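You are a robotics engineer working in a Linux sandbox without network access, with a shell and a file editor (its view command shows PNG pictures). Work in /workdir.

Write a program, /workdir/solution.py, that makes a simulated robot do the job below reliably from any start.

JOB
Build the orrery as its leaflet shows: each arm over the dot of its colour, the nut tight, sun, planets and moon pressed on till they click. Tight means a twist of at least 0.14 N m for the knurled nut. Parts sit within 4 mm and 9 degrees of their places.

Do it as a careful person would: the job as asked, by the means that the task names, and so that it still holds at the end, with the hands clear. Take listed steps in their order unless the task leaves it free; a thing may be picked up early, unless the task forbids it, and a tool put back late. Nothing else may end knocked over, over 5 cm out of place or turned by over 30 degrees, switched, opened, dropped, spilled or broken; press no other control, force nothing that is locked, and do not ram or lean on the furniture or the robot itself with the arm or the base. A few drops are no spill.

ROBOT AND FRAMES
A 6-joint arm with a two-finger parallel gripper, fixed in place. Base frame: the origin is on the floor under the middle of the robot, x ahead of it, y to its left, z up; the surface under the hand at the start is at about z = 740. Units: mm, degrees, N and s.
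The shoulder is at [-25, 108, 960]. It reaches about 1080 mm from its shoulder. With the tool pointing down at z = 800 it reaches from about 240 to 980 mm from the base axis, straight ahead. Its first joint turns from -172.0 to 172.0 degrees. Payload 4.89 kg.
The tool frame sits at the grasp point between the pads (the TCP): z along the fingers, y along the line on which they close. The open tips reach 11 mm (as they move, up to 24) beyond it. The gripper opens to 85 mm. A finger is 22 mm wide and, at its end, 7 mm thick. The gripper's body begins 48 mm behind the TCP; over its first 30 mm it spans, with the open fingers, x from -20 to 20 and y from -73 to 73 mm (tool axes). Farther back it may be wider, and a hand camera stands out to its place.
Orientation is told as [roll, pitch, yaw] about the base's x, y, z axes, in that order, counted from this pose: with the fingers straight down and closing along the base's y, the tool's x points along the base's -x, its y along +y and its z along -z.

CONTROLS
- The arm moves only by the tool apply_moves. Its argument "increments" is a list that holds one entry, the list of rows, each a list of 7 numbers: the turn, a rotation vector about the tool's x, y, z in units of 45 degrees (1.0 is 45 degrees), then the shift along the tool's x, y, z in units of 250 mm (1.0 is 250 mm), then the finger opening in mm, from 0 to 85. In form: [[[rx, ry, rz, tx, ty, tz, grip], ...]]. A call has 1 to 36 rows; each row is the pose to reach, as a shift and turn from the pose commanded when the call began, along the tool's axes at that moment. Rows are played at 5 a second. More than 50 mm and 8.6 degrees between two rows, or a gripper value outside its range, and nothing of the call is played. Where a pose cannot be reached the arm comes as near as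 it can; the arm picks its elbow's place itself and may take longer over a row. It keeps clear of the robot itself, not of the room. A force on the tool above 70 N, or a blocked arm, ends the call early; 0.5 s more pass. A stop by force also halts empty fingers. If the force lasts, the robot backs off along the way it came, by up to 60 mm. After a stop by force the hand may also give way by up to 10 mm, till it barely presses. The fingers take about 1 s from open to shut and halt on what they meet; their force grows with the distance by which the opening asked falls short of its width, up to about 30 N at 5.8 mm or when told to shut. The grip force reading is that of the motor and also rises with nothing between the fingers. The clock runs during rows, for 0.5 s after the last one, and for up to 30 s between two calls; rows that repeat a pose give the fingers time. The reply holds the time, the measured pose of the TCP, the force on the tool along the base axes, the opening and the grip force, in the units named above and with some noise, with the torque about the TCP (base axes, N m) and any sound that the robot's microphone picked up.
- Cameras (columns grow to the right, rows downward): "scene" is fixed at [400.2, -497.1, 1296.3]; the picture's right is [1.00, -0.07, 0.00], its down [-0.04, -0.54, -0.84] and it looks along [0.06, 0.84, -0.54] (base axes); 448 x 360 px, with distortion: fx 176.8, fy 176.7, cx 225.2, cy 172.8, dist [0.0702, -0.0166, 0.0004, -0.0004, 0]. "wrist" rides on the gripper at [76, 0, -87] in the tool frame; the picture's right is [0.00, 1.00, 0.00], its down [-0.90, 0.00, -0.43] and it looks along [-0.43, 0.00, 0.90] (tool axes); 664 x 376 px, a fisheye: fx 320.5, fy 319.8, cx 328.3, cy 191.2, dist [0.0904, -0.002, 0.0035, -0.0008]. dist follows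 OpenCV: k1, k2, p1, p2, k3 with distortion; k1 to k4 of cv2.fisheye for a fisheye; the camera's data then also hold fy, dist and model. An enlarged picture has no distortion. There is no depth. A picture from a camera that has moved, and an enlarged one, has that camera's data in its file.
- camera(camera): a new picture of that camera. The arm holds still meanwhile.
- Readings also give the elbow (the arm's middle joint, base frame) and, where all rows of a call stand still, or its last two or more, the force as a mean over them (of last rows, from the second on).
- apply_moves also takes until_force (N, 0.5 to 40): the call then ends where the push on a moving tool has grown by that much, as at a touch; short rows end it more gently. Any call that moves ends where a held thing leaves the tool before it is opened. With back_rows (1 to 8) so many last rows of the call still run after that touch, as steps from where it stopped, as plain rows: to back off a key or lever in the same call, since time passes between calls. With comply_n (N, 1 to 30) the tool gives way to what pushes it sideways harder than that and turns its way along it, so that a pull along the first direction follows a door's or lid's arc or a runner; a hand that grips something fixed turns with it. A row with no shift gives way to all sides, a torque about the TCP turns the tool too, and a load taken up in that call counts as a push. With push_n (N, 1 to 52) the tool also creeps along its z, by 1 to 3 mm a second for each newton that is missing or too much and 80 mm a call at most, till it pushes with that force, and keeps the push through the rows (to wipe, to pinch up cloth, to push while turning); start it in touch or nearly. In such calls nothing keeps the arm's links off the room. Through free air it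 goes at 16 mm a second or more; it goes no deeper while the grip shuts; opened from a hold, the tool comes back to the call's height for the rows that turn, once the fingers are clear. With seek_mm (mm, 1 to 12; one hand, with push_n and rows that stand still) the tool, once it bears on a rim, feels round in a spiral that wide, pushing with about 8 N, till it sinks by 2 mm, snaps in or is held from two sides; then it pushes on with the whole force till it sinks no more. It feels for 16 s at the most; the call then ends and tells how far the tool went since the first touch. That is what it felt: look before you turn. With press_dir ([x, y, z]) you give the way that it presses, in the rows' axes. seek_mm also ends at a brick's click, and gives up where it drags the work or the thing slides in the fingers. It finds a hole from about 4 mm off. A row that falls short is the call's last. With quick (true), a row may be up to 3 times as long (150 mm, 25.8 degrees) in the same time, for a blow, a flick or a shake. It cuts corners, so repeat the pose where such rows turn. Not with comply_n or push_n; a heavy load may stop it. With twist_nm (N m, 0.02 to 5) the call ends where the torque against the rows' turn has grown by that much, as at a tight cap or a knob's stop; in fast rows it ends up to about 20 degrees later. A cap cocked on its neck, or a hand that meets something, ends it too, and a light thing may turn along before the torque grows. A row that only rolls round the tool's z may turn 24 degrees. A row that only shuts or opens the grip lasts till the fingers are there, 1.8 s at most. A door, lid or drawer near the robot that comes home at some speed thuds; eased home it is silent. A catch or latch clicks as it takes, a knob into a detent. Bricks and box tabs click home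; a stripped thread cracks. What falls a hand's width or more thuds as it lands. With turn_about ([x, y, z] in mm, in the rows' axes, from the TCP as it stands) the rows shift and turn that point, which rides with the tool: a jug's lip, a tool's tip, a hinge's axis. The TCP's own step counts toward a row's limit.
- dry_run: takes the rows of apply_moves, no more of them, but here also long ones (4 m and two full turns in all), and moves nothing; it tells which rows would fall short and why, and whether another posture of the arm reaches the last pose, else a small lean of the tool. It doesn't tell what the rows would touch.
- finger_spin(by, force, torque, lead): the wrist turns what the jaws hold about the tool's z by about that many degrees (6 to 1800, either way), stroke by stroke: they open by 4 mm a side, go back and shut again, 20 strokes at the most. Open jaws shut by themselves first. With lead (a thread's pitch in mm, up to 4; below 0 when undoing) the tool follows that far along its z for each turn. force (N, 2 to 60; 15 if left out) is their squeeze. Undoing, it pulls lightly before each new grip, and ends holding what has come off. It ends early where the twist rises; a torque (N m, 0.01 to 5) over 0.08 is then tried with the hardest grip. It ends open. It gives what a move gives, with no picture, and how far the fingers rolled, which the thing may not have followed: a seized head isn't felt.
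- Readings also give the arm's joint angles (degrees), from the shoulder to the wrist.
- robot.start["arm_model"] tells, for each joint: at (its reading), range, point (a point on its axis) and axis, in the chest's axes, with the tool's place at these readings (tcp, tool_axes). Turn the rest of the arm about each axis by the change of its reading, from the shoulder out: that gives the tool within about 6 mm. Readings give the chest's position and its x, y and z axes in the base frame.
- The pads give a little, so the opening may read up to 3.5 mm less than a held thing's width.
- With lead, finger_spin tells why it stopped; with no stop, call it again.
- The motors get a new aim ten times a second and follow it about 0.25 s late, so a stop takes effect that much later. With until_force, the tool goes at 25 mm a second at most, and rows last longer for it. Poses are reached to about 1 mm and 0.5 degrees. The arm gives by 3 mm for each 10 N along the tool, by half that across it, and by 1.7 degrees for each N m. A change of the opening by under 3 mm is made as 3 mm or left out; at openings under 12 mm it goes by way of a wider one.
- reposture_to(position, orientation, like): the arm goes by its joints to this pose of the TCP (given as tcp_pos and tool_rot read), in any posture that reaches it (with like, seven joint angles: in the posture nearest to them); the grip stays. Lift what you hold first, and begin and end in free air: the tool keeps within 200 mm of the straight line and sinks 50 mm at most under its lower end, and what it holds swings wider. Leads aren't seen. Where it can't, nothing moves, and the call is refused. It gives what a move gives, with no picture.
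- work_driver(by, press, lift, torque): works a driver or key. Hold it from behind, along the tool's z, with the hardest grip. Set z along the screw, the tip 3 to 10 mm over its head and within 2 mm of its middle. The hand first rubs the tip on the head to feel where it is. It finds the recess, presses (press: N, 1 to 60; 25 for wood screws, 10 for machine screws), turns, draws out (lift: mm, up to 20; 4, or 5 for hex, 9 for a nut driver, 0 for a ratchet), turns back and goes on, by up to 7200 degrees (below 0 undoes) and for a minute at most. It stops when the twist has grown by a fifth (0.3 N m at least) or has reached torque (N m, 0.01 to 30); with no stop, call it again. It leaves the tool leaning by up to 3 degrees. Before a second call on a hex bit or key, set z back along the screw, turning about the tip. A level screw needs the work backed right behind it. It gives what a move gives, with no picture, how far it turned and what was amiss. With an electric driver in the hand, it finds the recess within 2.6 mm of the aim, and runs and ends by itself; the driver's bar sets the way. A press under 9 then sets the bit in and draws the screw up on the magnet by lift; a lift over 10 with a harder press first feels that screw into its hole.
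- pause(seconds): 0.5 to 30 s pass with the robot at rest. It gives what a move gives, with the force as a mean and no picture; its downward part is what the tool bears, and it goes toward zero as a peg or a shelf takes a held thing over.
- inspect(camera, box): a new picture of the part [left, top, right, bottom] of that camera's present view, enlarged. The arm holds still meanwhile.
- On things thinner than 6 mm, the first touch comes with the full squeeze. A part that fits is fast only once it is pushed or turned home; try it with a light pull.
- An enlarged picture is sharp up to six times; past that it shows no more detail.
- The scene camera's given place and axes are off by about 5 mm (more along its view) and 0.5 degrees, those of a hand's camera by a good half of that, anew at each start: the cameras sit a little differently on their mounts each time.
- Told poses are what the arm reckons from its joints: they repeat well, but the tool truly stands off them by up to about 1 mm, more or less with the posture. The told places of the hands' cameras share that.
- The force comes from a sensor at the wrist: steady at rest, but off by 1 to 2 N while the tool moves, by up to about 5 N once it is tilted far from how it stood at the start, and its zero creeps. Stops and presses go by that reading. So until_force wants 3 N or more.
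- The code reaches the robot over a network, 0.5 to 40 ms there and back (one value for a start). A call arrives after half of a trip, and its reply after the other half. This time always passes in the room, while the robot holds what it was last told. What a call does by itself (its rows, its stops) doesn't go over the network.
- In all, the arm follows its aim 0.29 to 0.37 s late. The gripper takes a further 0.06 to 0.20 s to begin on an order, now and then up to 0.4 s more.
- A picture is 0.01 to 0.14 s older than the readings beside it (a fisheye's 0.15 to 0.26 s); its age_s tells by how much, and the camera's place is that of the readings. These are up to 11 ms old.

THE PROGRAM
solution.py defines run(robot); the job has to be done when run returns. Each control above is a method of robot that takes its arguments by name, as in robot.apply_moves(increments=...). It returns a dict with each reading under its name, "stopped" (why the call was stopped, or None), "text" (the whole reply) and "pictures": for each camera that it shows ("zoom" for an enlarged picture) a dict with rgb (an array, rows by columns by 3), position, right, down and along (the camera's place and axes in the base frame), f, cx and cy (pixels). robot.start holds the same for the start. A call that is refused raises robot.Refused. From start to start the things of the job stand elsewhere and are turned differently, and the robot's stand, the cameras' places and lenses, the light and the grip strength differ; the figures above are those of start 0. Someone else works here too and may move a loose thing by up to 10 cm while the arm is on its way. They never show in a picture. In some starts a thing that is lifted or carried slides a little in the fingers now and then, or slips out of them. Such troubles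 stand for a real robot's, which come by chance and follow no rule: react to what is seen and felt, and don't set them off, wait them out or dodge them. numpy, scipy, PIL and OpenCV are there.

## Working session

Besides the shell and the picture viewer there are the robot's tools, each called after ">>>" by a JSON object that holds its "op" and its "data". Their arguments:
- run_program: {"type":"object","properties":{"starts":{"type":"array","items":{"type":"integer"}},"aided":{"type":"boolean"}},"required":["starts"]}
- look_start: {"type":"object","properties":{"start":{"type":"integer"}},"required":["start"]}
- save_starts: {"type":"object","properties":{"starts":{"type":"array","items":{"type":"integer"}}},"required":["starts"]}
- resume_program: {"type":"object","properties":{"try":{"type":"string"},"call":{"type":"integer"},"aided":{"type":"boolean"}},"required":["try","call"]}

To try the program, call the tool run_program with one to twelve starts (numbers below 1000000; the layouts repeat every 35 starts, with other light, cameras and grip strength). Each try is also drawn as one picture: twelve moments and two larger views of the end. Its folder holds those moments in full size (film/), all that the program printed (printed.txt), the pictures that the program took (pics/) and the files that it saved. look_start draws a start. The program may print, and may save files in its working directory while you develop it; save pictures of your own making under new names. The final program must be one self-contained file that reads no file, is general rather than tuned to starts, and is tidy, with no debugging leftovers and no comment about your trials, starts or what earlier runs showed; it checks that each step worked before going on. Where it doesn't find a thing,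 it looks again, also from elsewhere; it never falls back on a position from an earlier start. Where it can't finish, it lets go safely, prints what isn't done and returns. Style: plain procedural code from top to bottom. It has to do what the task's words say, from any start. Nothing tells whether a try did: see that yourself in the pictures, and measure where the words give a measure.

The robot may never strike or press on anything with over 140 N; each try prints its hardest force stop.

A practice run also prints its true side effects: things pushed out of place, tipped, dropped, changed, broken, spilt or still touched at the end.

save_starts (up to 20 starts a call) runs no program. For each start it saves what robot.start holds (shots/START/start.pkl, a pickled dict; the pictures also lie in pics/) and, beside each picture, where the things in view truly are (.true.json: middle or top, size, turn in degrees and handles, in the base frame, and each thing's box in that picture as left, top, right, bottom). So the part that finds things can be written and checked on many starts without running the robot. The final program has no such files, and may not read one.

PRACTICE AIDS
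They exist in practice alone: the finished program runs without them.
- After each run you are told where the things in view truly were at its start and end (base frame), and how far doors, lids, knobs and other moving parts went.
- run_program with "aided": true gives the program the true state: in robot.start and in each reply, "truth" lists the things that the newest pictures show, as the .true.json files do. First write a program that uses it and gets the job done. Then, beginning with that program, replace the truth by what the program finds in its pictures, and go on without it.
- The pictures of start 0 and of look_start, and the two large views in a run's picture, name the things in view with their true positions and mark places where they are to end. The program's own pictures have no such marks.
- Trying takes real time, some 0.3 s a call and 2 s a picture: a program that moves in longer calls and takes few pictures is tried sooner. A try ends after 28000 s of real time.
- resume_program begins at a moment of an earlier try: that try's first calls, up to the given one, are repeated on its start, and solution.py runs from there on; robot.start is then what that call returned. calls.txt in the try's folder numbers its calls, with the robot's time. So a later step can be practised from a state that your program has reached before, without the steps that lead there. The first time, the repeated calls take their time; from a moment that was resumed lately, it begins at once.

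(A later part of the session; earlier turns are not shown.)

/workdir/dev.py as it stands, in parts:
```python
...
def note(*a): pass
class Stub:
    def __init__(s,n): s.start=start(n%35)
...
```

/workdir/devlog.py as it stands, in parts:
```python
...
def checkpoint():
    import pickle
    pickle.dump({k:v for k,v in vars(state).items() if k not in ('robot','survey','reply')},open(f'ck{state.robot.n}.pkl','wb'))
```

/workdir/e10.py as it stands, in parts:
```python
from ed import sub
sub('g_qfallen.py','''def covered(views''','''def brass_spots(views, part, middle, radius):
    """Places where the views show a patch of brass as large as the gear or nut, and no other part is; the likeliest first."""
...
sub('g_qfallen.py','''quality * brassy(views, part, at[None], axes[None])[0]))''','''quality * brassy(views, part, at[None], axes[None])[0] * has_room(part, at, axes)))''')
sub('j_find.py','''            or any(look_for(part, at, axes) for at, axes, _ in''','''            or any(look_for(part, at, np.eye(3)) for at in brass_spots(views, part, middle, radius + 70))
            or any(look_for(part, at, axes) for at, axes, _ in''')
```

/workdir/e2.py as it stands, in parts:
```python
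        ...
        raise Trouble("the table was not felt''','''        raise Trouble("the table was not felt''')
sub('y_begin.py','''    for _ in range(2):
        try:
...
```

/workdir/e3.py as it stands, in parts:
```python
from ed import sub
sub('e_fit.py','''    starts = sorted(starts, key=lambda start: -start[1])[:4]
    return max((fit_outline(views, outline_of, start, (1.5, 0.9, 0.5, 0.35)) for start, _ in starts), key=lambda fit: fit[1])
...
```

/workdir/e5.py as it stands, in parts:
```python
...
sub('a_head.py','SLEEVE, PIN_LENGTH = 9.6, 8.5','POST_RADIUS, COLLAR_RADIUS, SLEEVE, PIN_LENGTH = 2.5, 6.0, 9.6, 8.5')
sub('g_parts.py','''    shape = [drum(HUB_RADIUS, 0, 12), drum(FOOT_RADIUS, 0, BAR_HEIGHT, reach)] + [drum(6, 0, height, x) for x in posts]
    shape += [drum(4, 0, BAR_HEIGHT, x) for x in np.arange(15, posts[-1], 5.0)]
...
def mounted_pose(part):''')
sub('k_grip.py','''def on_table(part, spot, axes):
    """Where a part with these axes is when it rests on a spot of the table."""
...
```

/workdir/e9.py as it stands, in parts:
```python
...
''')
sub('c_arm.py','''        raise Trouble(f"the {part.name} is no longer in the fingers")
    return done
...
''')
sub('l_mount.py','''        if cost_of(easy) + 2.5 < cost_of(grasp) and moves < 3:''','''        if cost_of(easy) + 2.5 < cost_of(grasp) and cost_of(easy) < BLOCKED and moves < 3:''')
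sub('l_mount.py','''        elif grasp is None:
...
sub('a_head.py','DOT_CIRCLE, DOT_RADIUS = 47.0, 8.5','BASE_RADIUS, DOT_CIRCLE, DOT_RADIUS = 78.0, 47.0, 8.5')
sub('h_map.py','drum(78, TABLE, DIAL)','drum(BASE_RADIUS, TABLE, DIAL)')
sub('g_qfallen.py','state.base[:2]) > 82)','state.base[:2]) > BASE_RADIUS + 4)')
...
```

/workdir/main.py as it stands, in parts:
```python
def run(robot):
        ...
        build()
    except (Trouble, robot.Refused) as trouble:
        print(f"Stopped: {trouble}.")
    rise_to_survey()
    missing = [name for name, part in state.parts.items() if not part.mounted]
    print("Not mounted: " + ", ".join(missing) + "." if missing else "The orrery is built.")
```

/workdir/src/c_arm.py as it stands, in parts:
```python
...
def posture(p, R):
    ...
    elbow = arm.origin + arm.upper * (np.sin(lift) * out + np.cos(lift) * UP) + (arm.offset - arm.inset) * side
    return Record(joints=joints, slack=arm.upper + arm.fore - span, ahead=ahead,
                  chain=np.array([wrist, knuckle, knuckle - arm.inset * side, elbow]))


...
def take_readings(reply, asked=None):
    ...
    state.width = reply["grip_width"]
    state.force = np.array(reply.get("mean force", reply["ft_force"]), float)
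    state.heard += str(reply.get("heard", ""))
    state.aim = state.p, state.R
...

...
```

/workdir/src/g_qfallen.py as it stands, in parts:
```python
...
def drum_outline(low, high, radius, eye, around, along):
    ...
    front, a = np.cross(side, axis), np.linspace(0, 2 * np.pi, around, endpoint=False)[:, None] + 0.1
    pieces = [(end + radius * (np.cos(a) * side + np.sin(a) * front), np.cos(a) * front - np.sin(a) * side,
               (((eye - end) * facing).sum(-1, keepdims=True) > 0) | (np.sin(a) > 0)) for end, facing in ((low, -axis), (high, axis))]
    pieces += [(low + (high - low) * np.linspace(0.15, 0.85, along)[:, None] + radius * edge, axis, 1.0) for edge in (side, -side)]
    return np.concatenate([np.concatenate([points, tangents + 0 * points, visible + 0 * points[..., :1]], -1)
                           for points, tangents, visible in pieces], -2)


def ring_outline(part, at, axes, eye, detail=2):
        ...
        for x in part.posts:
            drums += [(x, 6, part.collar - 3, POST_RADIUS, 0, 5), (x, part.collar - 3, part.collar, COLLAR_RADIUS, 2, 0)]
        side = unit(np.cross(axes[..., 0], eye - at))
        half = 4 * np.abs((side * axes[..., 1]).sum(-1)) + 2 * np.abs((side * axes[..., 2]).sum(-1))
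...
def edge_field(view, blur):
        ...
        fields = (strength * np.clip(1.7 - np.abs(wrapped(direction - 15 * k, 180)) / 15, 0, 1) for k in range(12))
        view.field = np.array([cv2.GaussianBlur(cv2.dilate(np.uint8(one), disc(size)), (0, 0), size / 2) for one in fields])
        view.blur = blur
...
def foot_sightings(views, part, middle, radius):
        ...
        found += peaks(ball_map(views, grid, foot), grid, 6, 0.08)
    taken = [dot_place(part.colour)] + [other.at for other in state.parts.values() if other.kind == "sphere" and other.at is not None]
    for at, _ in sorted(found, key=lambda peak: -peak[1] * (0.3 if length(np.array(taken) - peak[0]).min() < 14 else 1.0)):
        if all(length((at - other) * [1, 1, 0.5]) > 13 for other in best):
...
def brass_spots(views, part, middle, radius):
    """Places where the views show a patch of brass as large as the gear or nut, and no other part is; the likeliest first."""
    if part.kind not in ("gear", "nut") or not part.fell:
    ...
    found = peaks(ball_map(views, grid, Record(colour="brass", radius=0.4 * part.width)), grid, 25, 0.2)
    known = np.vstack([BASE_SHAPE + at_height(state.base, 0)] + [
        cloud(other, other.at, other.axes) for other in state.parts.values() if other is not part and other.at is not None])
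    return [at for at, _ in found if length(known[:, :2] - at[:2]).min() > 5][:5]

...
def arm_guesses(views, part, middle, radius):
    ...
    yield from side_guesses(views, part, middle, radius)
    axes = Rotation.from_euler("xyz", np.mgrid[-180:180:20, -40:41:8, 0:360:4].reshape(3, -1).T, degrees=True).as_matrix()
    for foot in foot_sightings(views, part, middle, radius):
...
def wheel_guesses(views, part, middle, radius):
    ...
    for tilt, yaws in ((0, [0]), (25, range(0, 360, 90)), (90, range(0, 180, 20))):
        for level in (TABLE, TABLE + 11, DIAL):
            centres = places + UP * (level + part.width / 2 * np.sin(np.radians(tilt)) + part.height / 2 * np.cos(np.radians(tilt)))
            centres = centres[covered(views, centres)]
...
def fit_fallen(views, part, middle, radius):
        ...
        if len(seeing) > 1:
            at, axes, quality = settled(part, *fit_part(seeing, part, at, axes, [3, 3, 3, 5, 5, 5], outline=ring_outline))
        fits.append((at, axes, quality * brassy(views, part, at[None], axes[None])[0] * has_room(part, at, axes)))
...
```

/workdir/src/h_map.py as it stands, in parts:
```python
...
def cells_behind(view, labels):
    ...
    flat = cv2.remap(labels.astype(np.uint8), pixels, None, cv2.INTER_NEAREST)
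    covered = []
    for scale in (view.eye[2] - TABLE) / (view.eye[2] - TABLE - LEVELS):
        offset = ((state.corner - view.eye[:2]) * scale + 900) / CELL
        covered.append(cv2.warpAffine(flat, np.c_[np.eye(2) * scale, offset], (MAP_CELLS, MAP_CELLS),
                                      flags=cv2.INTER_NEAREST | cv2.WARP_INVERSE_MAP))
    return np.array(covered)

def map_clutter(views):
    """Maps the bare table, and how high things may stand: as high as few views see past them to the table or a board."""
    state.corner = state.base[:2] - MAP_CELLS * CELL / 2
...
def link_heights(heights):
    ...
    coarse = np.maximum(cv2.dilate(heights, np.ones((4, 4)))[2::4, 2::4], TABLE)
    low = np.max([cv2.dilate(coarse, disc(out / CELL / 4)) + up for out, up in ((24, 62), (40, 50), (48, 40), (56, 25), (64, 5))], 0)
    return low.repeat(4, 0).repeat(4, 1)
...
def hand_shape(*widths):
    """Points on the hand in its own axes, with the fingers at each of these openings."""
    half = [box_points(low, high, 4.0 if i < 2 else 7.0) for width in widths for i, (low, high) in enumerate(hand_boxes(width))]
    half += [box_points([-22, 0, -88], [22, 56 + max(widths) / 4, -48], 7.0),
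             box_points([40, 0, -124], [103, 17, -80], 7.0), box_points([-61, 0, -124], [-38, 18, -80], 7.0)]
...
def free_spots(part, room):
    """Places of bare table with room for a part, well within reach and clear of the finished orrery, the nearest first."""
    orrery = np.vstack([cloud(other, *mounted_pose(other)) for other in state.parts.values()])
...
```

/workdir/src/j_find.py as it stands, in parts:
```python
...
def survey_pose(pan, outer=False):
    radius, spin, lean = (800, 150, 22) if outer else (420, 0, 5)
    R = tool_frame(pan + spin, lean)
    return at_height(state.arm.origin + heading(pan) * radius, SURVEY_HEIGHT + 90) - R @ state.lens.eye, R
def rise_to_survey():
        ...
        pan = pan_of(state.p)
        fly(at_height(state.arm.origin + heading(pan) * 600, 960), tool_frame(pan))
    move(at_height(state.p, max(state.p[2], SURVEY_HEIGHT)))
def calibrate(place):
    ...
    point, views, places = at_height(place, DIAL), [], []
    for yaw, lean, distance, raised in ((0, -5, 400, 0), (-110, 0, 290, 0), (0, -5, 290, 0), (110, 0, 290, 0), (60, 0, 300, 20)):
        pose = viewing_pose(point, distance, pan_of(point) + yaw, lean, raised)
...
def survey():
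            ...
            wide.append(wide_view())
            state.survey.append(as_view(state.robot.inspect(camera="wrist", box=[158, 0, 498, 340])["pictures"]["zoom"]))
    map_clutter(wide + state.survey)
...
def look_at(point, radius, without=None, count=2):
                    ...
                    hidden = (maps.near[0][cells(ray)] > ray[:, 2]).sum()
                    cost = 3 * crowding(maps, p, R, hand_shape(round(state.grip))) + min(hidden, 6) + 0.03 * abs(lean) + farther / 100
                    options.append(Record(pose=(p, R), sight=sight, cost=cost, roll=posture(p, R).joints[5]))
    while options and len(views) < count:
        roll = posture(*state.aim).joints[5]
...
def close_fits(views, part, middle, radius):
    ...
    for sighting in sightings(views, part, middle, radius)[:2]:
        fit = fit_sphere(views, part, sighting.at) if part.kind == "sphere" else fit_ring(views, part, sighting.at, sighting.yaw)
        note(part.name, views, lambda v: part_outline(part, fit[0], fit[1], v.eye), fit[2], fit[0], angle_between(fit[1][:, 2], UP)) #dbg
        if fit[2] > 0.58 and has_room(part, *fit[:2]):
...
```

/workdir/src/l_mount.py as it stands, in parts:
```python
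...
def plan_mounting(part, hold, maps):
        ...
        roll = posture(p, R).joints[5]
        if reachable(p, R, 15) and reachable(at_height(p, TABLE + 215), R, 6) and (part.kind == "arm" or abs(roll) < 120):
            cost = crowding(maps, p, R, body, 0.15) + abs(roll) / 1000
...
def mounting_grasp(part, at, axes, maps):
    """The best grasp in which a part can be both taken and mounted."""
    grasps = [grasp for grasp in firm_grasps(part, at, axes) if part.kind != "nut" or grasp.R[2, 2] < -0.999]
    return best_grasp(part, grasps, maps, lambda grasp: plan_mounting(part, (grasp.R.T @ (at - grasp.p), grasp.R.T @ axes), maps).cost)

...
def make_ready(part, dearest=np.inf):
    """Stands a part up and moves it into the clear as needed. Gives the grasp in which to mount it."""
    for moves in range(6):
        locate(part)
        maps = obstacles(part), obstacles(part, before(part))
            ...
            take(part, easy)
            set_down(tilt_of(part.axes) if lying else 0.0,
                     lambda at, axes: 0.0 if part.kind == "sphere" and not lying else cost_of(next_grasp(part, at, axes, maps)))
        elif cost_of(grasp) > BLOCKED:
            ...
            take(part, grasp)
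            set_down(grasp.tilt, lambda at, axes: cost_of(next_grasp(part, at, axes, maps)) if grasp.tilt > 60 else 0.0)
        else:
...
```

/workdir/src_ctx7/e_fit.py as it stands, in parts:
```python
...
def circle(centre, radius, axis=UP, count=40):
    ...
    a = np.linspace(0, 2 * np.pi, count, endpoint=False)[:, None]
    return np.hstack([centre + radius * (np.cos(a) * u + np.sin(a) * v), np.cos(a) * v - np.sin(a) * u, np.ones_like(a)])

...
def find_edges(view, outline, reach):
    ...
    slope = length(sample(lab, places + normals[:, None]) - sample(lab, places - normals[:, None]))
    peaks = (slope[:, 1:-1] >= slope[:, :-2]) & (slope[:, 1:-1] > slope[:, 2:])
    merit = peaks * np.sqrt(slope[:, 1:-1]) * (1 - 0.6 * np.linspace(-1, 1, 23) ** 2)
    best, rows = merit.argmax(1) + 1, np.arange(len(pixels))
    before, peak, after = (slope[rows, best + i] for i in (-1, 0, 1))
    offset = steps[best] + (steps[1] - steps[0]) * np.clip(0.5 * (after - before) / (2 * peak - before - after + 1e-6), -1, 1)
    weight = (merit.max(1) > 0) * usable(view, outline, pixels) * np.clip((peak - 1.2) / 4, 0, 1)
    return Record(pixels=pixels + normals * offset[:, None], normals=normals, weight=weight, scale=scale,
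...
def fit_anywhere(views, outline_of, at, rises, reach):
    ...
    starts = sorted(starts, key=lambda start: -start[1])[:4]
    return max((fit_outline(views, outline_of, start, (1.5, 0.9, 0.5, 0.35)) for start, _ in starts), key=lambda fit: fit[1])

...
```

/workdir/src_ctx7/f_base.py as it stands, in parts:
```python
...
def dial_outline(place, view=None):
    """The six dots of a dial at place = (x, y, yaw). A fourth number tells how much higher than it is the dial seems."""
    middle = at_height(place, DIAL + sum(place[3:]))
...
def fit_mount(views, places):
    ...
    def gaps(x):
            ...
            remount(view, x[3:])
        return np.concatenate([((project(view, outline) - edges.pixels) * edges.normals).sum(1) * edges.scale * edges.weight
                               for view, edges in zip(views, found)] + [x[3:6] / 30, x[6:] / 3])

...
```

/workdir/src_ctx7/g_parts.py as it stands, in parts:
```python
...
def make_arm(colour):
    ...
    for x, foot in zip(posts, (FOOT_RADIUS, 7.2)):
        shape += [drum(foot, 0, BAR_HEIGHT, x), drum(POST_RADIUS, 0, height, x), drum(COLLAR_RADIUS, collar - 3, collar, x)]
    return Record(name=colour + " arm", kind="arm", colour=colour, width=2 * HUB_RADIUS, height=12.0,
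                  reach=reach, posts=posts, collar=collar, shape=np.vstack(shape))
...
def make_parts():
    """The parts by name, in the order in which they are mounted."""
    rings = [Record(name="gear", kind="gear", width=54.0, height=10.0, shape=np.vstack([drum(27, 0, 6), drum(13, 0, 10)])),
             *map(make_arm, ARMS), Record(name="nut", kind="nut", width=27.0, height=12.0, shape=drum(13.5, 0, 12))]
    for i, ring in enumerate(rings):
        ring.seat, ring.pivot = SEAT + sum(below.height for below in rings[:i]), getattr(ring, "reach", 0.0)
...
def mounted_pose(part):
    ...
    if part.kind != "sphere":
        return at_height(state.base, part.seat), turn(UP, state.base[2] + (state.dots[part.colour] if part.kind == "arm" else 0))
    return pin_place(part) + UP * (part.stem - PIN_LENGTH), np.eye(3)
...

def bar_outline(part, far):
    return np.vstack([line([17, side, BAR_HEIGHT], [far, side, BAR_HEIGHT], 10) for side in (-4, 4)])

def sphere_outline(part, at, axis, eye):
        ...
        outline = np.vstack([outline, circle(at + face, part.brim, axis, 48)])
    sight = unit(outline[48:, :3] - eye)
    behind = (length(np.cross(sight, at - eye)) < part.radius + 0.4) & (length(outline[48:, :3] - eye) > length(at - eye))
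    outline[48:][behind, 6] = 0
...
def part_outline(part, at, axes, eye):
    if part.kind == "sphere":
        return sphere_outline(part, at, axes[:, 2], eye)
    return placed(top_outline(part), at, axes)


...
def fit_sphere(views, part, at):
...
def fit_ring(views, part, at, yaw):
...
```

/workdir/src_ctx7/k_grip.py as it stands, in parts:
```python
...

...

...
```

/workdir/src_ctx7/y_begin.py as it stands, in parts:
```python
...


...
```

```bash
cd /workdir && cp solution.py /tmp/before_tidy.py && cat > e11.py <<'EOF'
from ed import sub
import re
sub('c_arm.py','''    return Record(joints=joints, slack=arm.upper + arm.fore - span, ahead=ahead,''','''    return Record(joints=joints, slack=arm.upper + arm.fore - span,''')
sub('c_arm.py','''reply["ft_force"]), float)
''','''reply["ft_force"]), float) #dbg
''')
sub('e_fit.py','''    return np.hstack([centre + radius * (np.cos(a) * u + np.sin(a) * v), np.cos(a) * v - np.sin(a) * u, np.ones_like(a)])''',
'''    cos, sin = np.cos(a), np.sin(a)
    return np.hstack([centre + radius * (cos * u + sin * v), cos * v - sin * u, np.ones_like(a)])''')
sub('e_fit.py','''    peaks = (slope[:, 1:-1] >= slope[:, :-2]) & (slope[:, 1:-1] > slope[:, 2:])
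    merit = peaks * np''','''    crests = (slope[:, 1:-1] >= slope[:, :-2]) & (slope[:, 1:-1] > slope[:, 2:])
    merit = crests * np''')
sub('e_fit.py','''    before, peak, after = (slope[rows, best + i] for i in (-1, 0, 1))
    offset = steps[best] + (steps[1] - steps[0]) * np.clip(0.5 * (after - before) / (2 * peak - before - after + 1e-6), -1, 1)
''','''    left, peak, right = (slope[rows, best + i] for i in (-1, 0, 1))
    fraction = np.clip(0.5 * (right - left) / (2 * peak - left - right + 1e-6), -1, 1)
    offset = steps[best] + (steps[1] - steps[0]) * fraction
''')
sub('e_fit.py','''    return max((fit_outline(views, outline_of, start, (1.5, 0.9, 0.5, 0.35)) for start, _ in starts), key=lambda fit: fit[1])''',
'''    fits = [fit_outline(views, outline_of, start, (1.5, 0.9, 0.5, 0.35)) for start, _ in starts]
    return max(fits, key=lambda fit: fit[1])''')
sub('f_base.py','''A fourth number tells how much higher than it is the dial seems."""''','''A fourth number raises the dial by so much."""''')
sub('f_base.py','''        return np.concatenate([((project(view, outline) - edges.pixels) * edges.normals).sum(1) * edges.scale * edges.weight
                               for view, edges in zip(views, found)] + [x[3:6] / 30, x[6:] / 3])''',
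'''        off = [((project(view, outline) - edges.pixels) * edges.normals).sum(1) * edges.scale * edges.weight
               for view, edges in zip(views, found)]
        return np.concatenate(off + [x[3:6] / 30, x[6:] / 3])''')
sub('g_parts.py','''        shape += [drum(foot, 0, BAR_HEIGHT, x), drum(POST_RADIUS, 0, height, x), drum(COLLAR_RADIUS, collar - 3, collar, x)]''',
'''        shape += [drum(foot, 0, BAR_HEIGHT, x), drum(POST_RADIUS, 0, height, x),
                  drum(COLLAR_RADIUS, collar - 3, collar, x)]''')
sub('g_parts.py','''    rings = [Record(name="gear", kind="gear", width=54.0, height=10.0, shape=np.vstack([drum(27, 0, 6), drum(13, 0, 10)])),
             *map(make_arm, ARMS), Record(name="nut", kind="nut", width=27.0, height=12.0, shape=drum(13.5, 0, 12))]
''','''    gear = Record(name="gear", kind="gear", width=54.0, height=10.0, shape=np.vstack([drum(27, 0, 6), drum(13, 0, 10)]))
    nut = Record(name="nut", kind="nut", width=27.0, height=12.0, shape=drum(13.5, 0, 12))
    rings = [gear, *map(make_arm, ARMS), nut]
''')
sub('g_parts.py','''        return at_height(state.base, part.seat), turn(UP, state.base[2] + (state.dots[part.colour] if part.kind == "arm" else 0))''',
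'''        yaw = state.base[2] + (state.dots[part.colour] if part.kind == "arm" else 0)
        return at_height(state.base, part.seat), turn(UP, yaw)''')
sub('g_parts.py','''    sight = unit(outline[48:, :3] - eye)
    behind = (length(np.cross(sight, at - eye)) < part.radius + 0.4) & (length(outline[48:, :3] - eye) > length(at - eye))''',
'''    sight = outline[48:, :3] - eye
    behind = (length(np.cross(unit(sight), at - eye)) < part.radius + 0.4) & (length(sight) > length(at - eye))''')
sub('g_parts.py','''    lying = np.array([turn(UP, yaw) @ turn([0, 1, 0], tilt) for tilt in (45, 58, 68, 77, 86, 97, 109, 128, 148, 162, 175)
''','''    lying = np.array([turn(UP, yaw) @ turn([0, 1, 0], tilt)
                      for tilt in (45, 58, 68, 77, 86, 97, 109, 128, 148, 162, 175)
''')
sub('g_parts.py','''        yaw = max(np.arange(0.0, 60.0, 3.0), key=lambda a: sum(edge_score(view, outline_of([*at, a], view)) for view in views))''',
'''        yaw = max(np.arange(0.0, 60.0, 3.0),
                  key=lambda angle: sum(edge_score(view, outline_of([*at, angle], view)) for view in views))''')
sub('g_parts.py','''def bar_outline(part, far):
    return np.vstack([line([17, side, BAR_HEIGHT], [far, side, BAR_HEIGHT], 10) for side in (-4, 4)])''',
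'''def bar_outline(part):
    return np.vstack([line([17, side, BAR_HEIGHT], [part.reach - 13, side, BAR_HEIGHT], 10) for side in (-4, 4)])''')
sub('g_parts.py','''[bar_outline(part, part.reach - 13)] if''','''[bar_outline(part)] if''')
sub('g_parts.py','''[bar_outline(part, part.reach - 13), circle''','''[bar_outline(part), circle''')
sub('g_parts.py','''    if part.colour == "yellow" if part.kind == "sphere" else True:''','''    if part.kind != "sphere" or part.name == "sun":''')
sub('g_qfallen.py','''    pieces = [(end + radius * (np.cos(a) * side + np.sin(a) * front), np.cos(a) * front - np.sin(a) * side,
               (((eye - end) * facing).sum(-1, keepdims=True) > 0) | (np.sin(a) > 0)) for end, facing in ((low, -axis), (high, axis))]
    pieces += [(low + (high - low) * np.linspace(0.15, 0.85, along)[:, None] + radius * edge, axis, 1.0) for edge in (side, -side)]
''','''    pieces = [(end + radius * (np.cos(a) * side + np.sin(a) * front), np.cos(a) * front - np.sin(a) * side,
               (((eye - end) * facing).sum(-1, keepdims=True) > 0) | (np.sin(a) > 0))
              for end, facing in ((low, -axis), (high, axis))]
    middle = low + (high - low) * np.linspace(0.15, 0.85, along)[:, None]
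    pieces += [(middle + radius * edge, axis, 1.0) for edge in (side, -side)]
''')
sub('g_qfallen.py','''            drums += [(x, 6, part.collar - 3, POST_RADIUS, 0, 5), (x, part.collar - 3, part.collar, COLLAR_RADIUS, 2, 0)]''',
'''            drums += [(x, 6, part.collar - 3, POST_RADIUS, 0, 5),
                      (x, part.collar - 3, part.collar, COLLAR_RADIUS, 2, 0)]''')
sub('g_qfallen.py','''        view.field = np.array([cv2.GaussianBlur(cv2.dilate(np.uint8(one), disc(size)), (0, 0), size / 2) for one in fields])''',
'''        view.field = np.array([cv2.GaussianBlur(cv2.dilate(np.uint8(field), disc(size)), (0, 0), size / 2)
                               for field in fields])''')
sub('g_qfallen.py','''    taken = [dot_place(part.colour)] + [other.at for other in state.parts.values() if other.kind == "sphere" and other.at is not None]
    for at, _ in sorted(found, key=lambda peak: -peak[1] * (0.3 if length(np.array(taken) - peak[0]).min() < 14 else 1.0)):''',
'''    balls = [other.at for other in state.parts.values() if other.kind == "sphere" and other.at is not None]
    taken = np.array(balls + [dot_place(part.colour)])
    for at, _ in sorted(found, key=lambda peak: -peak[1] * (0.3 if length(taken - peak[0]).min() < 14 else 1.0)):''')
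sub('g_qfallen.py','''    """Places where the views show a patch of brass as large as the gear or nut, and no other part is; the likeliest first."""''',
'''    """Places away from other parts where the views show a patch of brass as large as the gear or nut."""''')
sub('g_qfallen.py','''    known = np.vstack([BASE_SHAPE + at_height(state.base, 0)] + [
        cloud(other, other.at, other.axes) for other in state.parts.values() if other is not part and other.at is not None])
''','''    others = [other for other in state.parts.values() if other is not part and other.at is not None]
    known = np.vstack([BASE_SHAPE + at_height(state.base, 0)] + [cloud(one, one.at, one.axes) for one in others])
''')
sub('g_qfallen.py','''    axes = Rotation.from_euler("xyz", np.mgrid[-180:180:20, -40:41:8, 0:360:4].reshape(3, -1).T, degrees=True).as_matrix()''',
'''    angles = np.mgrid[-180:180:20, -40:41:8, 0:360:4].reshape(3, -1).T
    axes = Rotation.from_euler("xyz", angles, degrees=True).as_matrix()''')
sub('g_qfallen.py','''        for level in (TABLE, TABLE + 11, DIAL):
            centres = places + UP * (level + part.width / 2 * np.sin(np.radians(tilt)) + part.height / 2 * np.cos(np.radians(tilt)))''',
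'''        rise = part.width / 2 * np.sin(np.radians(tilt)) + part.height / 2 * np.cos(np.radians(tilt))
        for level in (TABLE, TABLE + 11, DIAL):
            centres = places + UP * (level + rise)''')
sub('g_qfallen.py','''            at, axes, quality = settled(part, *fit_part(seeing, part, at, axes, [3, 3, 3, 5, 5, 5], outline=ring_outline))''',
'''            fit = fit_part(seeing, part, at, axes, [3, 3, 3, 5, 5, 5], outline=ring_outline)
            at, axes, quality = settled(part, *fit)''')
sub('h_map.py','''    """Maps the bare table, and how high things may stand: as high as few views see past them to the table or a board."""''',
'''    """Maps the bare table, and how high things may stand: up to where the views see past them to table or board."""''')
s=open('src/h_map.py').read(); s=s.replace('covered = []','layers = []').replace('        covered.append(cv2.warpAffine(flat, np.c_[np.eye(2) * scale, offset], (MAP_CELLS, MAP_CELLS),\n                                      flags','        layers.append(cv2.warpAffine(flat, np.c_[np.eye(2) * scale, offset], (MAP_CELLS, MAP_CELLS),\n                                     flags').replace('np.array(covered)','np.array(layers)'); open('src/h_map.py','w').write(s)
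sub('h_map.py','''    low = np.max([cv2.dilate(coarse, disc(out / CELL / 4)) + up for out, up in ((24, 62), (40, 50), (48, 40), (56, 25), (64, 5))], 0)''',
'''    profile = ((24, 62), (40, 50), (48, 40), (56, 25), (64, 5))
    low = np.max([cv2.dilate(coarse, disc(out / CELL / 4)) + up for out, up in profile], 0)''')
sub('h_map.py','''    half = [box_points(low, high, 4.0 if i < 2 else 7.0) for width in widths for i, (low, high) in enumerate(hand_boxes(width))]''',
'''    half = [box_points(low, high, 4.0 if i < 2 else 7.0)
            for width in widths for i, (low, high) in enumerate(hand_boxes(width))]''')
sub('h_map.py','''    """Places of bare table with room for a part, well within reach and clear of the finished orrery, the nearest first."""''',
'''    """Places of bare table with room for a part, within reach and clear of the finished orrery, the nearest first."""''')
sub('i_move.py','''    z = np.array([p[2] + (heights[cells(points)] - points[:, 2]).max() for p, R in poses for points in [p + body @ R.T]])''',
'''    z = np.array([p[2] + (heights[cells(points)] - points[:, 2]).max()
                  for p, R in poses for points in [p + body @ R.T]])''')
sub('i_move.py','''        pan = pan_of((p + state.p) / 2)
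        way = way_over(heights, body, *state.aim, at_height(state.arm.origin + heading(pan) * 620, 960), tool_frame(pan))''',
'''        pan = pan_of((p + state.p) / 2)
        halfway = at_height(state.arm.origin + heading(pan) * 620, TABLE + 220)
        way = way_over(heights, body, *state.aim, halfway, tool_frame(pan))''')
sub('j_find.py','heading(pan) * 600, 960)','heading(pan) * 600, TABLE + 220)')
sub('j_find.py','''    radius, spin, lean = (800, 150, 22) if outer else (420, 0, 5)
    R = tool_frame(pan + spin, lean)''','''    radius, yaw, lean = (800, 150, 22) if outer else (420, 0, 5)
    R = tool_frame(pan + yaw, lean)''')
sub('j_find.py','''    for yaw, lean, distance, raised in ((0, -5, 400, 0), (-110, 0, 290, 0), (0, -5, 290, 0), (110, 0, 290, 0), (60, 0, 300, 20)):''',
'''    stations = ((0, -5, 400, 0), (-110, 0, 290, 0), (0, -5, 290, 0), (110, 0, 290, 0), (60, 0, 300, 20))
    for yaw, lean, distance, raised in stations:''')
sub('j_find.py','''            state.survey.append(as_view(state.robot.inspect(camera="wrist", box=[158, 0, 498, 340])["pictures"]["zoom"]))''',
'''            reply = state.robot.inspect(camera="wrist", box=[158, 0, 498, 340])
            state.survey.append(as_view(reply["pictures"]["zoom"]))''')
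sub('j_find.py','''                    cost = 3 * crowding(maps, p, R, hand_shape(round(state.grip))) + min(hidden, 6) + 0.03 * abs(lean) + farther / 100
''','''                    cost = 3 * crowding(maps, p, R, hand_shape(round(state.grip)))
                    cost += min(hidden, 6) + 0.03 * abs(lean) + farther / 100
''')
sub('j_find.py','''        fit = fit_sphere(views, part, sighting.at) if part.kind == "sphere" else fit_ring(views, part, sighting.at, sighting.yaw)
''','''        if part.kind == "sphere":
            fit = fit_sphere(views, part, sighting.at)
        else:
            fit = fit_ring(views, part, sighting.at, sighting.yaw)
''')
sub('k_grip.py','''    grasp.p = grasp.p + grasp.R @ [0, (low + high) / 2, tip_reach(grasp.width) - tip_reach(min(high - low, grasp.width))]''',
'''    deeper = tip_reach(grasp.width) - tip_reach(min(high - low, grasp.width))
    grasp.p = grasp.p + grasp.R @ [0, (low + high) / 2, deeper]''')
sub('k_grip.py','''        return [ring_grasp(part, at, bearing(axes[:, 0]) + side, lean) for side in (90, -90) for lean in (0, 12, -12, 24, -24)]''',
'''        return [ring_grasp(part, at, bearing(axes[:, 0]) + side, lean)
                for side in (90, -90) for lean in (0, 12, -12, 24, -24)]''')
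sub('k_grip.py','''    return [loose_grasp(part, at, axes, bearing(axes[:, 2]) + off, lean, inset) for off in range(0, 360, 15)
            for lean, inset in ((0, 11), (0, 5), (0, 17), (15, 11), (-15, 11), (30, 11), (-30, 11), (45, 11), (-42, 11))]''',
'''    ways = ((0, 11), (0, 5), (0, 17), (15, 11), (-15, 11), (30, 11), (-30, 11), (45, 11), (-42, 11))
    return [loose_grasp(part, at, axes, bearing(axes[:, 2]) + off, lean, inset)
            for off in range(0, 360, 15) for lean, inset in ways]''')
sub('k_grip.py','''        drums += [(x, z, z + 6, 2 * POST_RADIUS) for x in part.posts for z in np.linspace(13, part.collar - 16, 3) if z > 12]''',
'''        drums += [(x, z, z + 6, 2 * POST_RADIUS)
                  for x in part.posts for z in np.linspace(13, part.collar - 16, 3) if z > 12]''')
sub('k_grip.py','''            yield from ((core, width, sign * axes[:, i]) for i, width in ((1, 8.0), (2, BAR_HEIGHT)) for sign in (1, -1))''',
'''            for i, width in ((1, 8.0), (2, BAR_HEIGHT)):
                yield from ((core, width, sign * axes[:, i]) for sign in (1, -1))''')
sub('k_grip.py','''                if not np.all((local[:, None] > boxes[:, 0] - [1, 0, 0]) & (local[:, None] < boxes[:, 1] + 1), -1).any():''',
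'''                inside = (local[:, None] > boxes[:, 0] - [1, 0, 0]) & (local[:, None] < boxes[:, 1] + 1)
                if not inside.all(-1).any():''')
sub('k_grip.py','''            grasp.cost += 5 * sum(length(p - grasp.p) < 15 and angle_between(R[:, 0], grasp.R[:, 0]) < 25 for p, R in part.failed)
            costs = {spare: crowding(maps, grasp.p, grasp.R, hand_shape(round(grasp.width), round(grasp.width + spare))) + fee
                     for spare, fee in ((11, 0.0), (6, 1.2))}
''','''            grasp.cost += 5 * sum(length(p - grasp.p) < 15 and angle_between(R[:, 0], grasp.R[:, 0]) < 25
                                  for p, R in part.failed)
            costs = {}
            for spare, fee in ((11, 0.0), (6, 1.2)):
                hand = hand_shape(round(grasp.width), round(grasp.width + spare))
                costs[spare] = crowding(maps, grasp.p, grasp.R, hand) + fee
''')
sub('l_mount.py','''        if reachable(p, R, 15) and reachable(at_height(p, TABLE + 215), R, 6) and (part.kind == "arm" or abs(roll) < 120):''',
'''        free_to_turn = part.kind == "arm" or abs(roll) < 120
        if free_to_turn and reachable(p, R, 15) and reachable(at_height(p, TABLE + 215), R, 6):''')
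sub('l_mount.py','''    grasps = [grasp for grasp in firm_grasps(part, at, axes) if part.kind != "nut" or grasp.R[2, 2] < -0.999]
    return best_grasp(part, grasps, maps, lambda grasp: plan_mounting(part, (grasp.R.T @ (at - grasp.p), grasp.R.T @ axes), maps).cost)''',
'''    def mounting_cost(grasp):
        return plan_mounting(part, (grasp.R.T @ (at - grasp.p), grasp.R.T @ axes), maps).cost

    grasps = [grasp for grasp in firm_grasps(part, at, axes) if part.kind != "nut" or grasp.R[2, 2] < -0.999]
    return best_grasp(part, grasps, maps, mounting_cost)''')
sub('l_mount.py','''    for moves in range(6):
        locate(part)''','''    def next_cost(at, axes):
        return cost_of(next_grasp(part, at, axes, maps))

    for moves in range(6):
        locate(part)''')
sub('l_mount.py','''            set_down(tilt_of(part.axes) if lying else 0.0,
                     lambda at, axes: 0.0 if part.kind == "sphere" and not lying else cost_of(next_grasp(part, at, axes, maps)))''',
'''            set_down(tilt_of(part.axes) if lying else 0.0, next_cost if lying or part.kind != "sphere" else None)''')
sub('l_mount.py','''set_down(grasp.tilt, lambda at, axes: cost_of(next_grasp(part, at, axes, maps)) if grasp.tilt > 60 else 0.0)''','''set_down(grasp.tilt, next_cost if grasp.tilt > 60 else None)''')
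sub('k_grip.py','def set_down(tilt, next_cost=lambda at, axes: 0.0):','def set_down(tilt, next_cost=None):')
sub('k_grip.py','cost += next_cost(at, turned)','cost += next_cost(at, turned) if next_cost else 0.0')
sub('y_begin.py','''    state.parts, state.surveys, state.random = make_parts(), 0, np.random.default_rng(0)
''','''    state.parts, state.surveys, state.random = make_parts(), 0, np.random.default_rng(0)
    # A fit raises ValueError when its pictures hold nothing to fit to.
    state.mishaps = (Trouble, robot.Refused, ValueError)
''')
sub('y_begin.py','''        except Trouble as trouble:''','''        except state.mishaps as trouble:''')
sub('y_begin.py','''        except (Trouble, state.robot.Refused) as trouble:''','''        except state.mishaps as trouble:''')
s=open('main.py').read()
s=s.replace('''    try:
        build()
    except (Trouble, robot.Refused) as trouble:
        print(f"Stopped: {trouble}.")
    rise_to_survey()
''','''    for stage in (build, rise_to_survey):
        try:
            stage()
        except state.mishaps as trouble:
            print(f"Stopped: {trouble}.")
''')
open('main.py','w').write(s)
EOF
python e11.py && sed -i "s/class Stub:/class Stub:\n    Refused=KeyError/" dev.py && sed -i "s/('robot','survey','reply')/('robot','survey','reply','mishaps')/" devlog.py && python build.py final && python lint.py && diff <(cat /tmp/before_tidy.py) solution.py | wc -l
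```

```text
unused top ['run'] dups []
dial_outline unused ['view'] undefined [] shadows []
attrs never read {'blur'}
2167 lines; >120: 0 >130: 0
   ? 2117 print(f"Setting down: {trouble}.")
   ? 2132 print(f"{part.name.capitalize()}: {trouble}.")
   ? 2165 print(f"Stopped: {trouble}.")
   ? 2167 print("Not mounted: " + ", ".join(missing) + "." if missing else "The orrery is built.")
314
```

```bash
cd /workdir && ls && ls src && cat build.py && cat fake2.py
```

```text
base.pkl
build.py
cal1.py
collect.py
dev.py
devlog.py
e10.py
e11.py
e2.py
e3.py
e4.py
e5.py
e6.py
e7.py
e8.py
e9.py
ed.py
explore1.py
fake.py
fake2.py
lib.py
lint.py
log.txt
m1.py
m2.py
m3.py
m4.py
m5.py
m_drop.py
m_inject.py
m_inject2.py
main.py
mh.py
mm.py
mont.py
mot.py
mount.pkl
paint.pkl
pics
runs
shots
show.py
solution.py
src
src_ctx6
src_ctx7
start0
t_ball.py
t_base.py
t_blob.py
t_brass.py
t_cal.py
t_col.py
t_det.py
t_dots.py
t_fall.py
t_fall2.py
t_fall3.py
t_fall4.py
t_fit.py
t_held.py
t_hex.py
t_map.py
t_mem.py
t_one.py
t_paint.py
t_pin.py
t_pinfit.py
t_pinrel.py
t_pl.py
t_rank.py
t_reach.py
t_right.py
t_surv.py
t_surv2.py
t_x.py
a_head.py
b_geom.py
c_arm.py
d_cam.py
e_fit.py
f_base.py
g_parts.py
g_qfallen.py
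h_map.py
i_move.py
j_find.py
k_grip.py
l_mount.py
y_begin.py
"""build.py [final|main.py]: src/[a-y]_*.py (+ devlog) + main.py -> solution.py"""
import sys,glob
final=sys.argv[1:]==['final']
s=''.join(open(f).read() for f in sorted(glob.glob('src/[a-y]_*.py')))
if not final: s+=open('devlog.py').read()
s+=open(sys.argv[1] if sys.argv[1:] and not final else 'main.py').read()
if final: s=''.join(l for l in s.splitlines(True) if not l.rstrip().endswith('#dbg'))
open('solution.py','w').write(s)
"""planner check on all layouts with oracle perception and a bare table: python fake2.py N.."""
import sys,os,pickle,time,glob,numpy as np,cv2
args=sys.argv[1:]; sys.argv=sys.argv[:1]
exec(open('/workdir/fake.py').read().split('for n in map')[0])
for n in map(int,args):
    os.chdir('/workdir'); T=truth(n); os.makedirs(f'/tmp/f{n}',exist_ok=True); f0=start(n); os.chdir(f'/tmp/f{n}')
    M={}; exec(compile(SRC,'/workdir/solution.py','exec'),M); os.chdir('/workdir'); f=Fake(n,M); S=M['state']; b=T['orrery base']
    def find_base():
        S.base=np.r_[b['centre'][:2],b['yaw']].astype(float); S.dots=dict(purple=120.,orange=0.,red=240.,blue=60.,green=180.,black=300.)
    def survey():
        M['rise_to_survey'](); S.corner=S.base[:2]-720; S.clutter=np.zeros((720,720),np.float32); S.table=np.ones((720,720),bool); M['move'](*M['survey_pose'](M['pan_of'](np.r_[S.base[:2],0])))
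        for i,p in enumerate(S.parts.values()):
            tp=dev.true_pose(T,p)
            p.at,p.axes=tp if tp else (np.array([560.+25*i,-150-(i%2)*60,740+(p.stem if p.kind=='sphere' else 0)]),np.eye(3))
    def cv(*a): f.pics+=1
    def locate(p): M['look_at'](p.at+[0,0,6],50,p); f.target=p
    def measure_pin(p,R):
        for side in (45,-45): M['go_to_see'](M['pin_place'](p),190,M['bearing'](R[:,1])-90+side,0,6)
        return M['pin_place'](p),1.0
    M.update(find_base=find_base,survey=survey,close_view=cv,locate=locate,see_held=cv,base_in_place=lambda:True,note=lambda *a:None,checkpoint=lambda:None,measure_pin=measure_pin,check_pin=lambda p,t,v:t)
    t0=time.time(); M['run'](f); print('==',n,'sim',round(f.t),'pics',f.pics,'real',round(time.time()-t0),flush=True)
```

```bash
cd /workdir && cat fake.py | head -80; cat main.py; cat devlog.py
```

```text
"""planner check with oracle perception on the saved surveys: python fake.py N.."""
import sys,os,pickle,time,numpy as np,cv2
from scipy.spatial.transform import Rotation as Rot
import dev; from lib import *
MOUNT=pickle.load(open('mount.pkl','rb')); BASE=pickle.load(open('base.pkl','rb')); SRC=open('solution.py').read()
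class Fake:
    class Refused(Exception): pass
    def __init__(s,n,M):
        s.start=start(n); s.M=M; s.p=np.array(s.start['tcp_pos']); s.R=Rot.from_euler('xyz',s.start['tool_rot'],degrees=True).as_matrix()@np.diag([-1.,1,-1]); s.g=85; s.t=0; s.pics=0; s.target=None
    def rep(s,stop=None,**k): return dict(tcp_pos=s.p,tool_rot=Rot.from_matrix(s.R@np.diag([-1.,1,-1])).as_euler('xyz',degrees=True),grip_width=s.g,ft_force=[0,0,0],stopped=stop,text='',**k)
    def apply_moves(s,increments,**k):
        M=s.M; S=M['state']; p0,R0=s.p,s.R; assert len(increments[0])<=36
        for r in increments[0]:
            r=np.array(r); p=p0+R0@r[3:6]*250; R=R0@Rot.from_rotvec(r[:3]*45,degrees=True).as_matrix()
            assert np.linalg.norm(p-s.p)<50 and np.degrees(Rot.from_matrix(s.R.T@R).magnitude())<8.6,(p,s.p)
            if not M['reachable'](p,R,0): print('unreachable',p.round(),M['posture'](p,R).joints.round())
            s.p,s.R=p,R; s.t+=.2; s.g=r[6] if r[6] or s.target is None else s.target.width
            if S.held and k.get('until_force')==3 and (M['cloud'](S.held,*S.hold)@R.T+p)[:,2].min()<740: return s.rep('as much as was asked')
        if 'push_n' in k and S.held:
            s.p=s.p+[0,0,max(-80,M['mounted_pose'](S.held)[0][2]-(s.p+s.R@S.hold[0])[2])]; return s.rep(heard='snap')
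        return s.rep()
    def finger_spin(s,**k): s.g=41; return s.rep('the twist at the wrist rose to the torque asked for')
for n in map(int,sys.argv[1:]):
    os.chdir('/workdir'); T,V=dev.load(f'runs/011_start{n}'); os.chdir('/tmp')
    M={}; exec(compile(SRC,'/workdir/solution.py','exec'),M); f=Fake(n,M); S=M['state']; b=BASE[n]
    for v in sum(V.values(),[]): dev.remount(v,MOUNT[n])
    def find_base(): S.base=b[[0,1,3]]; S.wood=dev.wood_of(V['wide'][2],b); S.dots=M['read_dots'](V['base'],S.base)
    def survey():
        M['rise_to_survey'](); M['map_clutter'](V['wide']+V['survey']); M['move'](*M['survey_pose'](M['pan_of'](b[:3])))
        for p in S.parts.values(): p.at,p.axes=dev.true_pose(T,p); M['forget_clutter'](M['cloud'](p,p.at,p.axes))
    def cv(*a): f.pics+=1
    def locate(p): M['look_at'](p.at+[0,0,6],50,p); f.target=p
    def find_pin(p,R): return M['pin_place'](p)
    M.update(find_base=find_base,survey=survey,close_view=cv,locate=locate,see_held=cv,check_base=lambda v:None,fit_dial=lambda v,p,r:(p,1.0),note=lambda *a:None,checkpoint=lambda:None,find_pin=find_pin)
    t0=time.time(); M['run'](f); print(n,'ok sim',round(f.t),'pics',f.pics,'real',round(time.time()-t0)); os.system(f'cp /tmp/log.txt /tmp/log{n}.txt')
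def run(robot):
    robot = Spy(robot) #dbg
    begin(robot)
    for stage in (build, rise_to_survey):
        try:
            stage()
        except state.mishaps as trouble:
            print(f"Stopped: {trouble}.")
    missing = [name for name, part in state.parts.items() if not part.mounted]
    print("Not mounted: " + ", ".join(missing) + "." if missing else "The orrery is built.")
import time, builtins, pickle
np.set_printoptions(precision=1,suppress=True,linewidth=200)
LOGF=open('log.txt','w')
def print(*a):
    n=getattr(getattr(state,'robot',None),'n',0)
    s=' '.join(('%.2f'%x if isinstance(x,float) else str(x)) for x in a)
    LOGF.write(f'{n} {s}\n'); LOGF.flush()
    if s[:1].isupper() or s[:2]=='!!': builtins.print(n,s)
class Spy:
    def __init__(s,r): s.r=r; s.n=0; s.start=r.start; s.Refused=r.Refused
    def __getattr__(s,k):
        f=getattr(s.r,k)
        def g(**a):
            x=f(**a); s.n+=1
            if k in ('inspect','camera'):
                with open('poses.pkl','ab') as fh: pickle.dump((s.n,state.p,state.R,state.width,getattr(state,'hold',None),getattr(state.held,'name',None),getattr(state,'base',None)),fh)
            if isinstance(x,dict):
                if x.get('stopped') and 'as much as was asked' not in x['stopped'] and 'torque asked' not in x['stopped']: print('!!' if 'seek_mm' not in a else 'stop',x['stopped'][:150],x['tcp_pos'],x['grip_width'])
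                if x.get('heard'): print('heard' if x['heard']=='snap' else '!! heard',x['heard'])
                if 'out of reach' in x.get('text',''): print('!! out of reach',x['tcp_pos'])
            return x
        return g
def note(tag,views,outline,*a):
    print('see',tag,*a)
    ims=[]
    for v in views:
        im=v.rgb.copy()
        if outline:
            o=outline(v)
            for u in project(v,o[o[:,6]>0,:3]):
                if np.all(np.abs(u)<5000): cv2.circle(im,(int(u[0]*16),int(u[1]*16)),28,(0,255,255),-1,cv2.LINE_AA,4)
        ims.append(cv2.resize(im,(500,500),interpolation=cv2.INTER_AREA))
    if ims: cv2.imwrite(f"n{state.robot.n:04d}_{tag.replace(' ','_')}.jpg",np.hstack(ims)[:,:,::-1])
def checkpoint():
    import pickle
    pickle.dump({k:v for k,v in vars(state).items() if k not in ('robot','survey','reply','mishaps')},open(f'ck{state.robot.n}.pkl','wb'))
```

```bash
cd /workdir && python build.py && timeout 500 python fake2.py 2 19 2>&1 | tail -20; python build.py final && python lint.py; wc -l solution.py; grep -n "dbg\|note(\|checkpoint" solution.py | head
```

```text
258 The orrery is built.
== 2 sim 505 pics 73 real 18
293 The orrery is built.
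== 19 sim 567 pics 81 real 20
unused top ['run'] dups []
dial_outline unused ['view'] undefined [] shadows []
attrs never read {'blur'}
2167 lines; >120: 0 >130: 0
   ? 2117 print(f"Setting down: {trouble}.")
   ? 2132 print(f"{part.name.capitalize()}: {trouble}.")
   ? 2165 print(f"Stopped: {trouble}.")
   ? 2167 print("Not mounted: " + ", ".join(missing) + "." if missing else "The orrery is built.")
2167 solution.py
```

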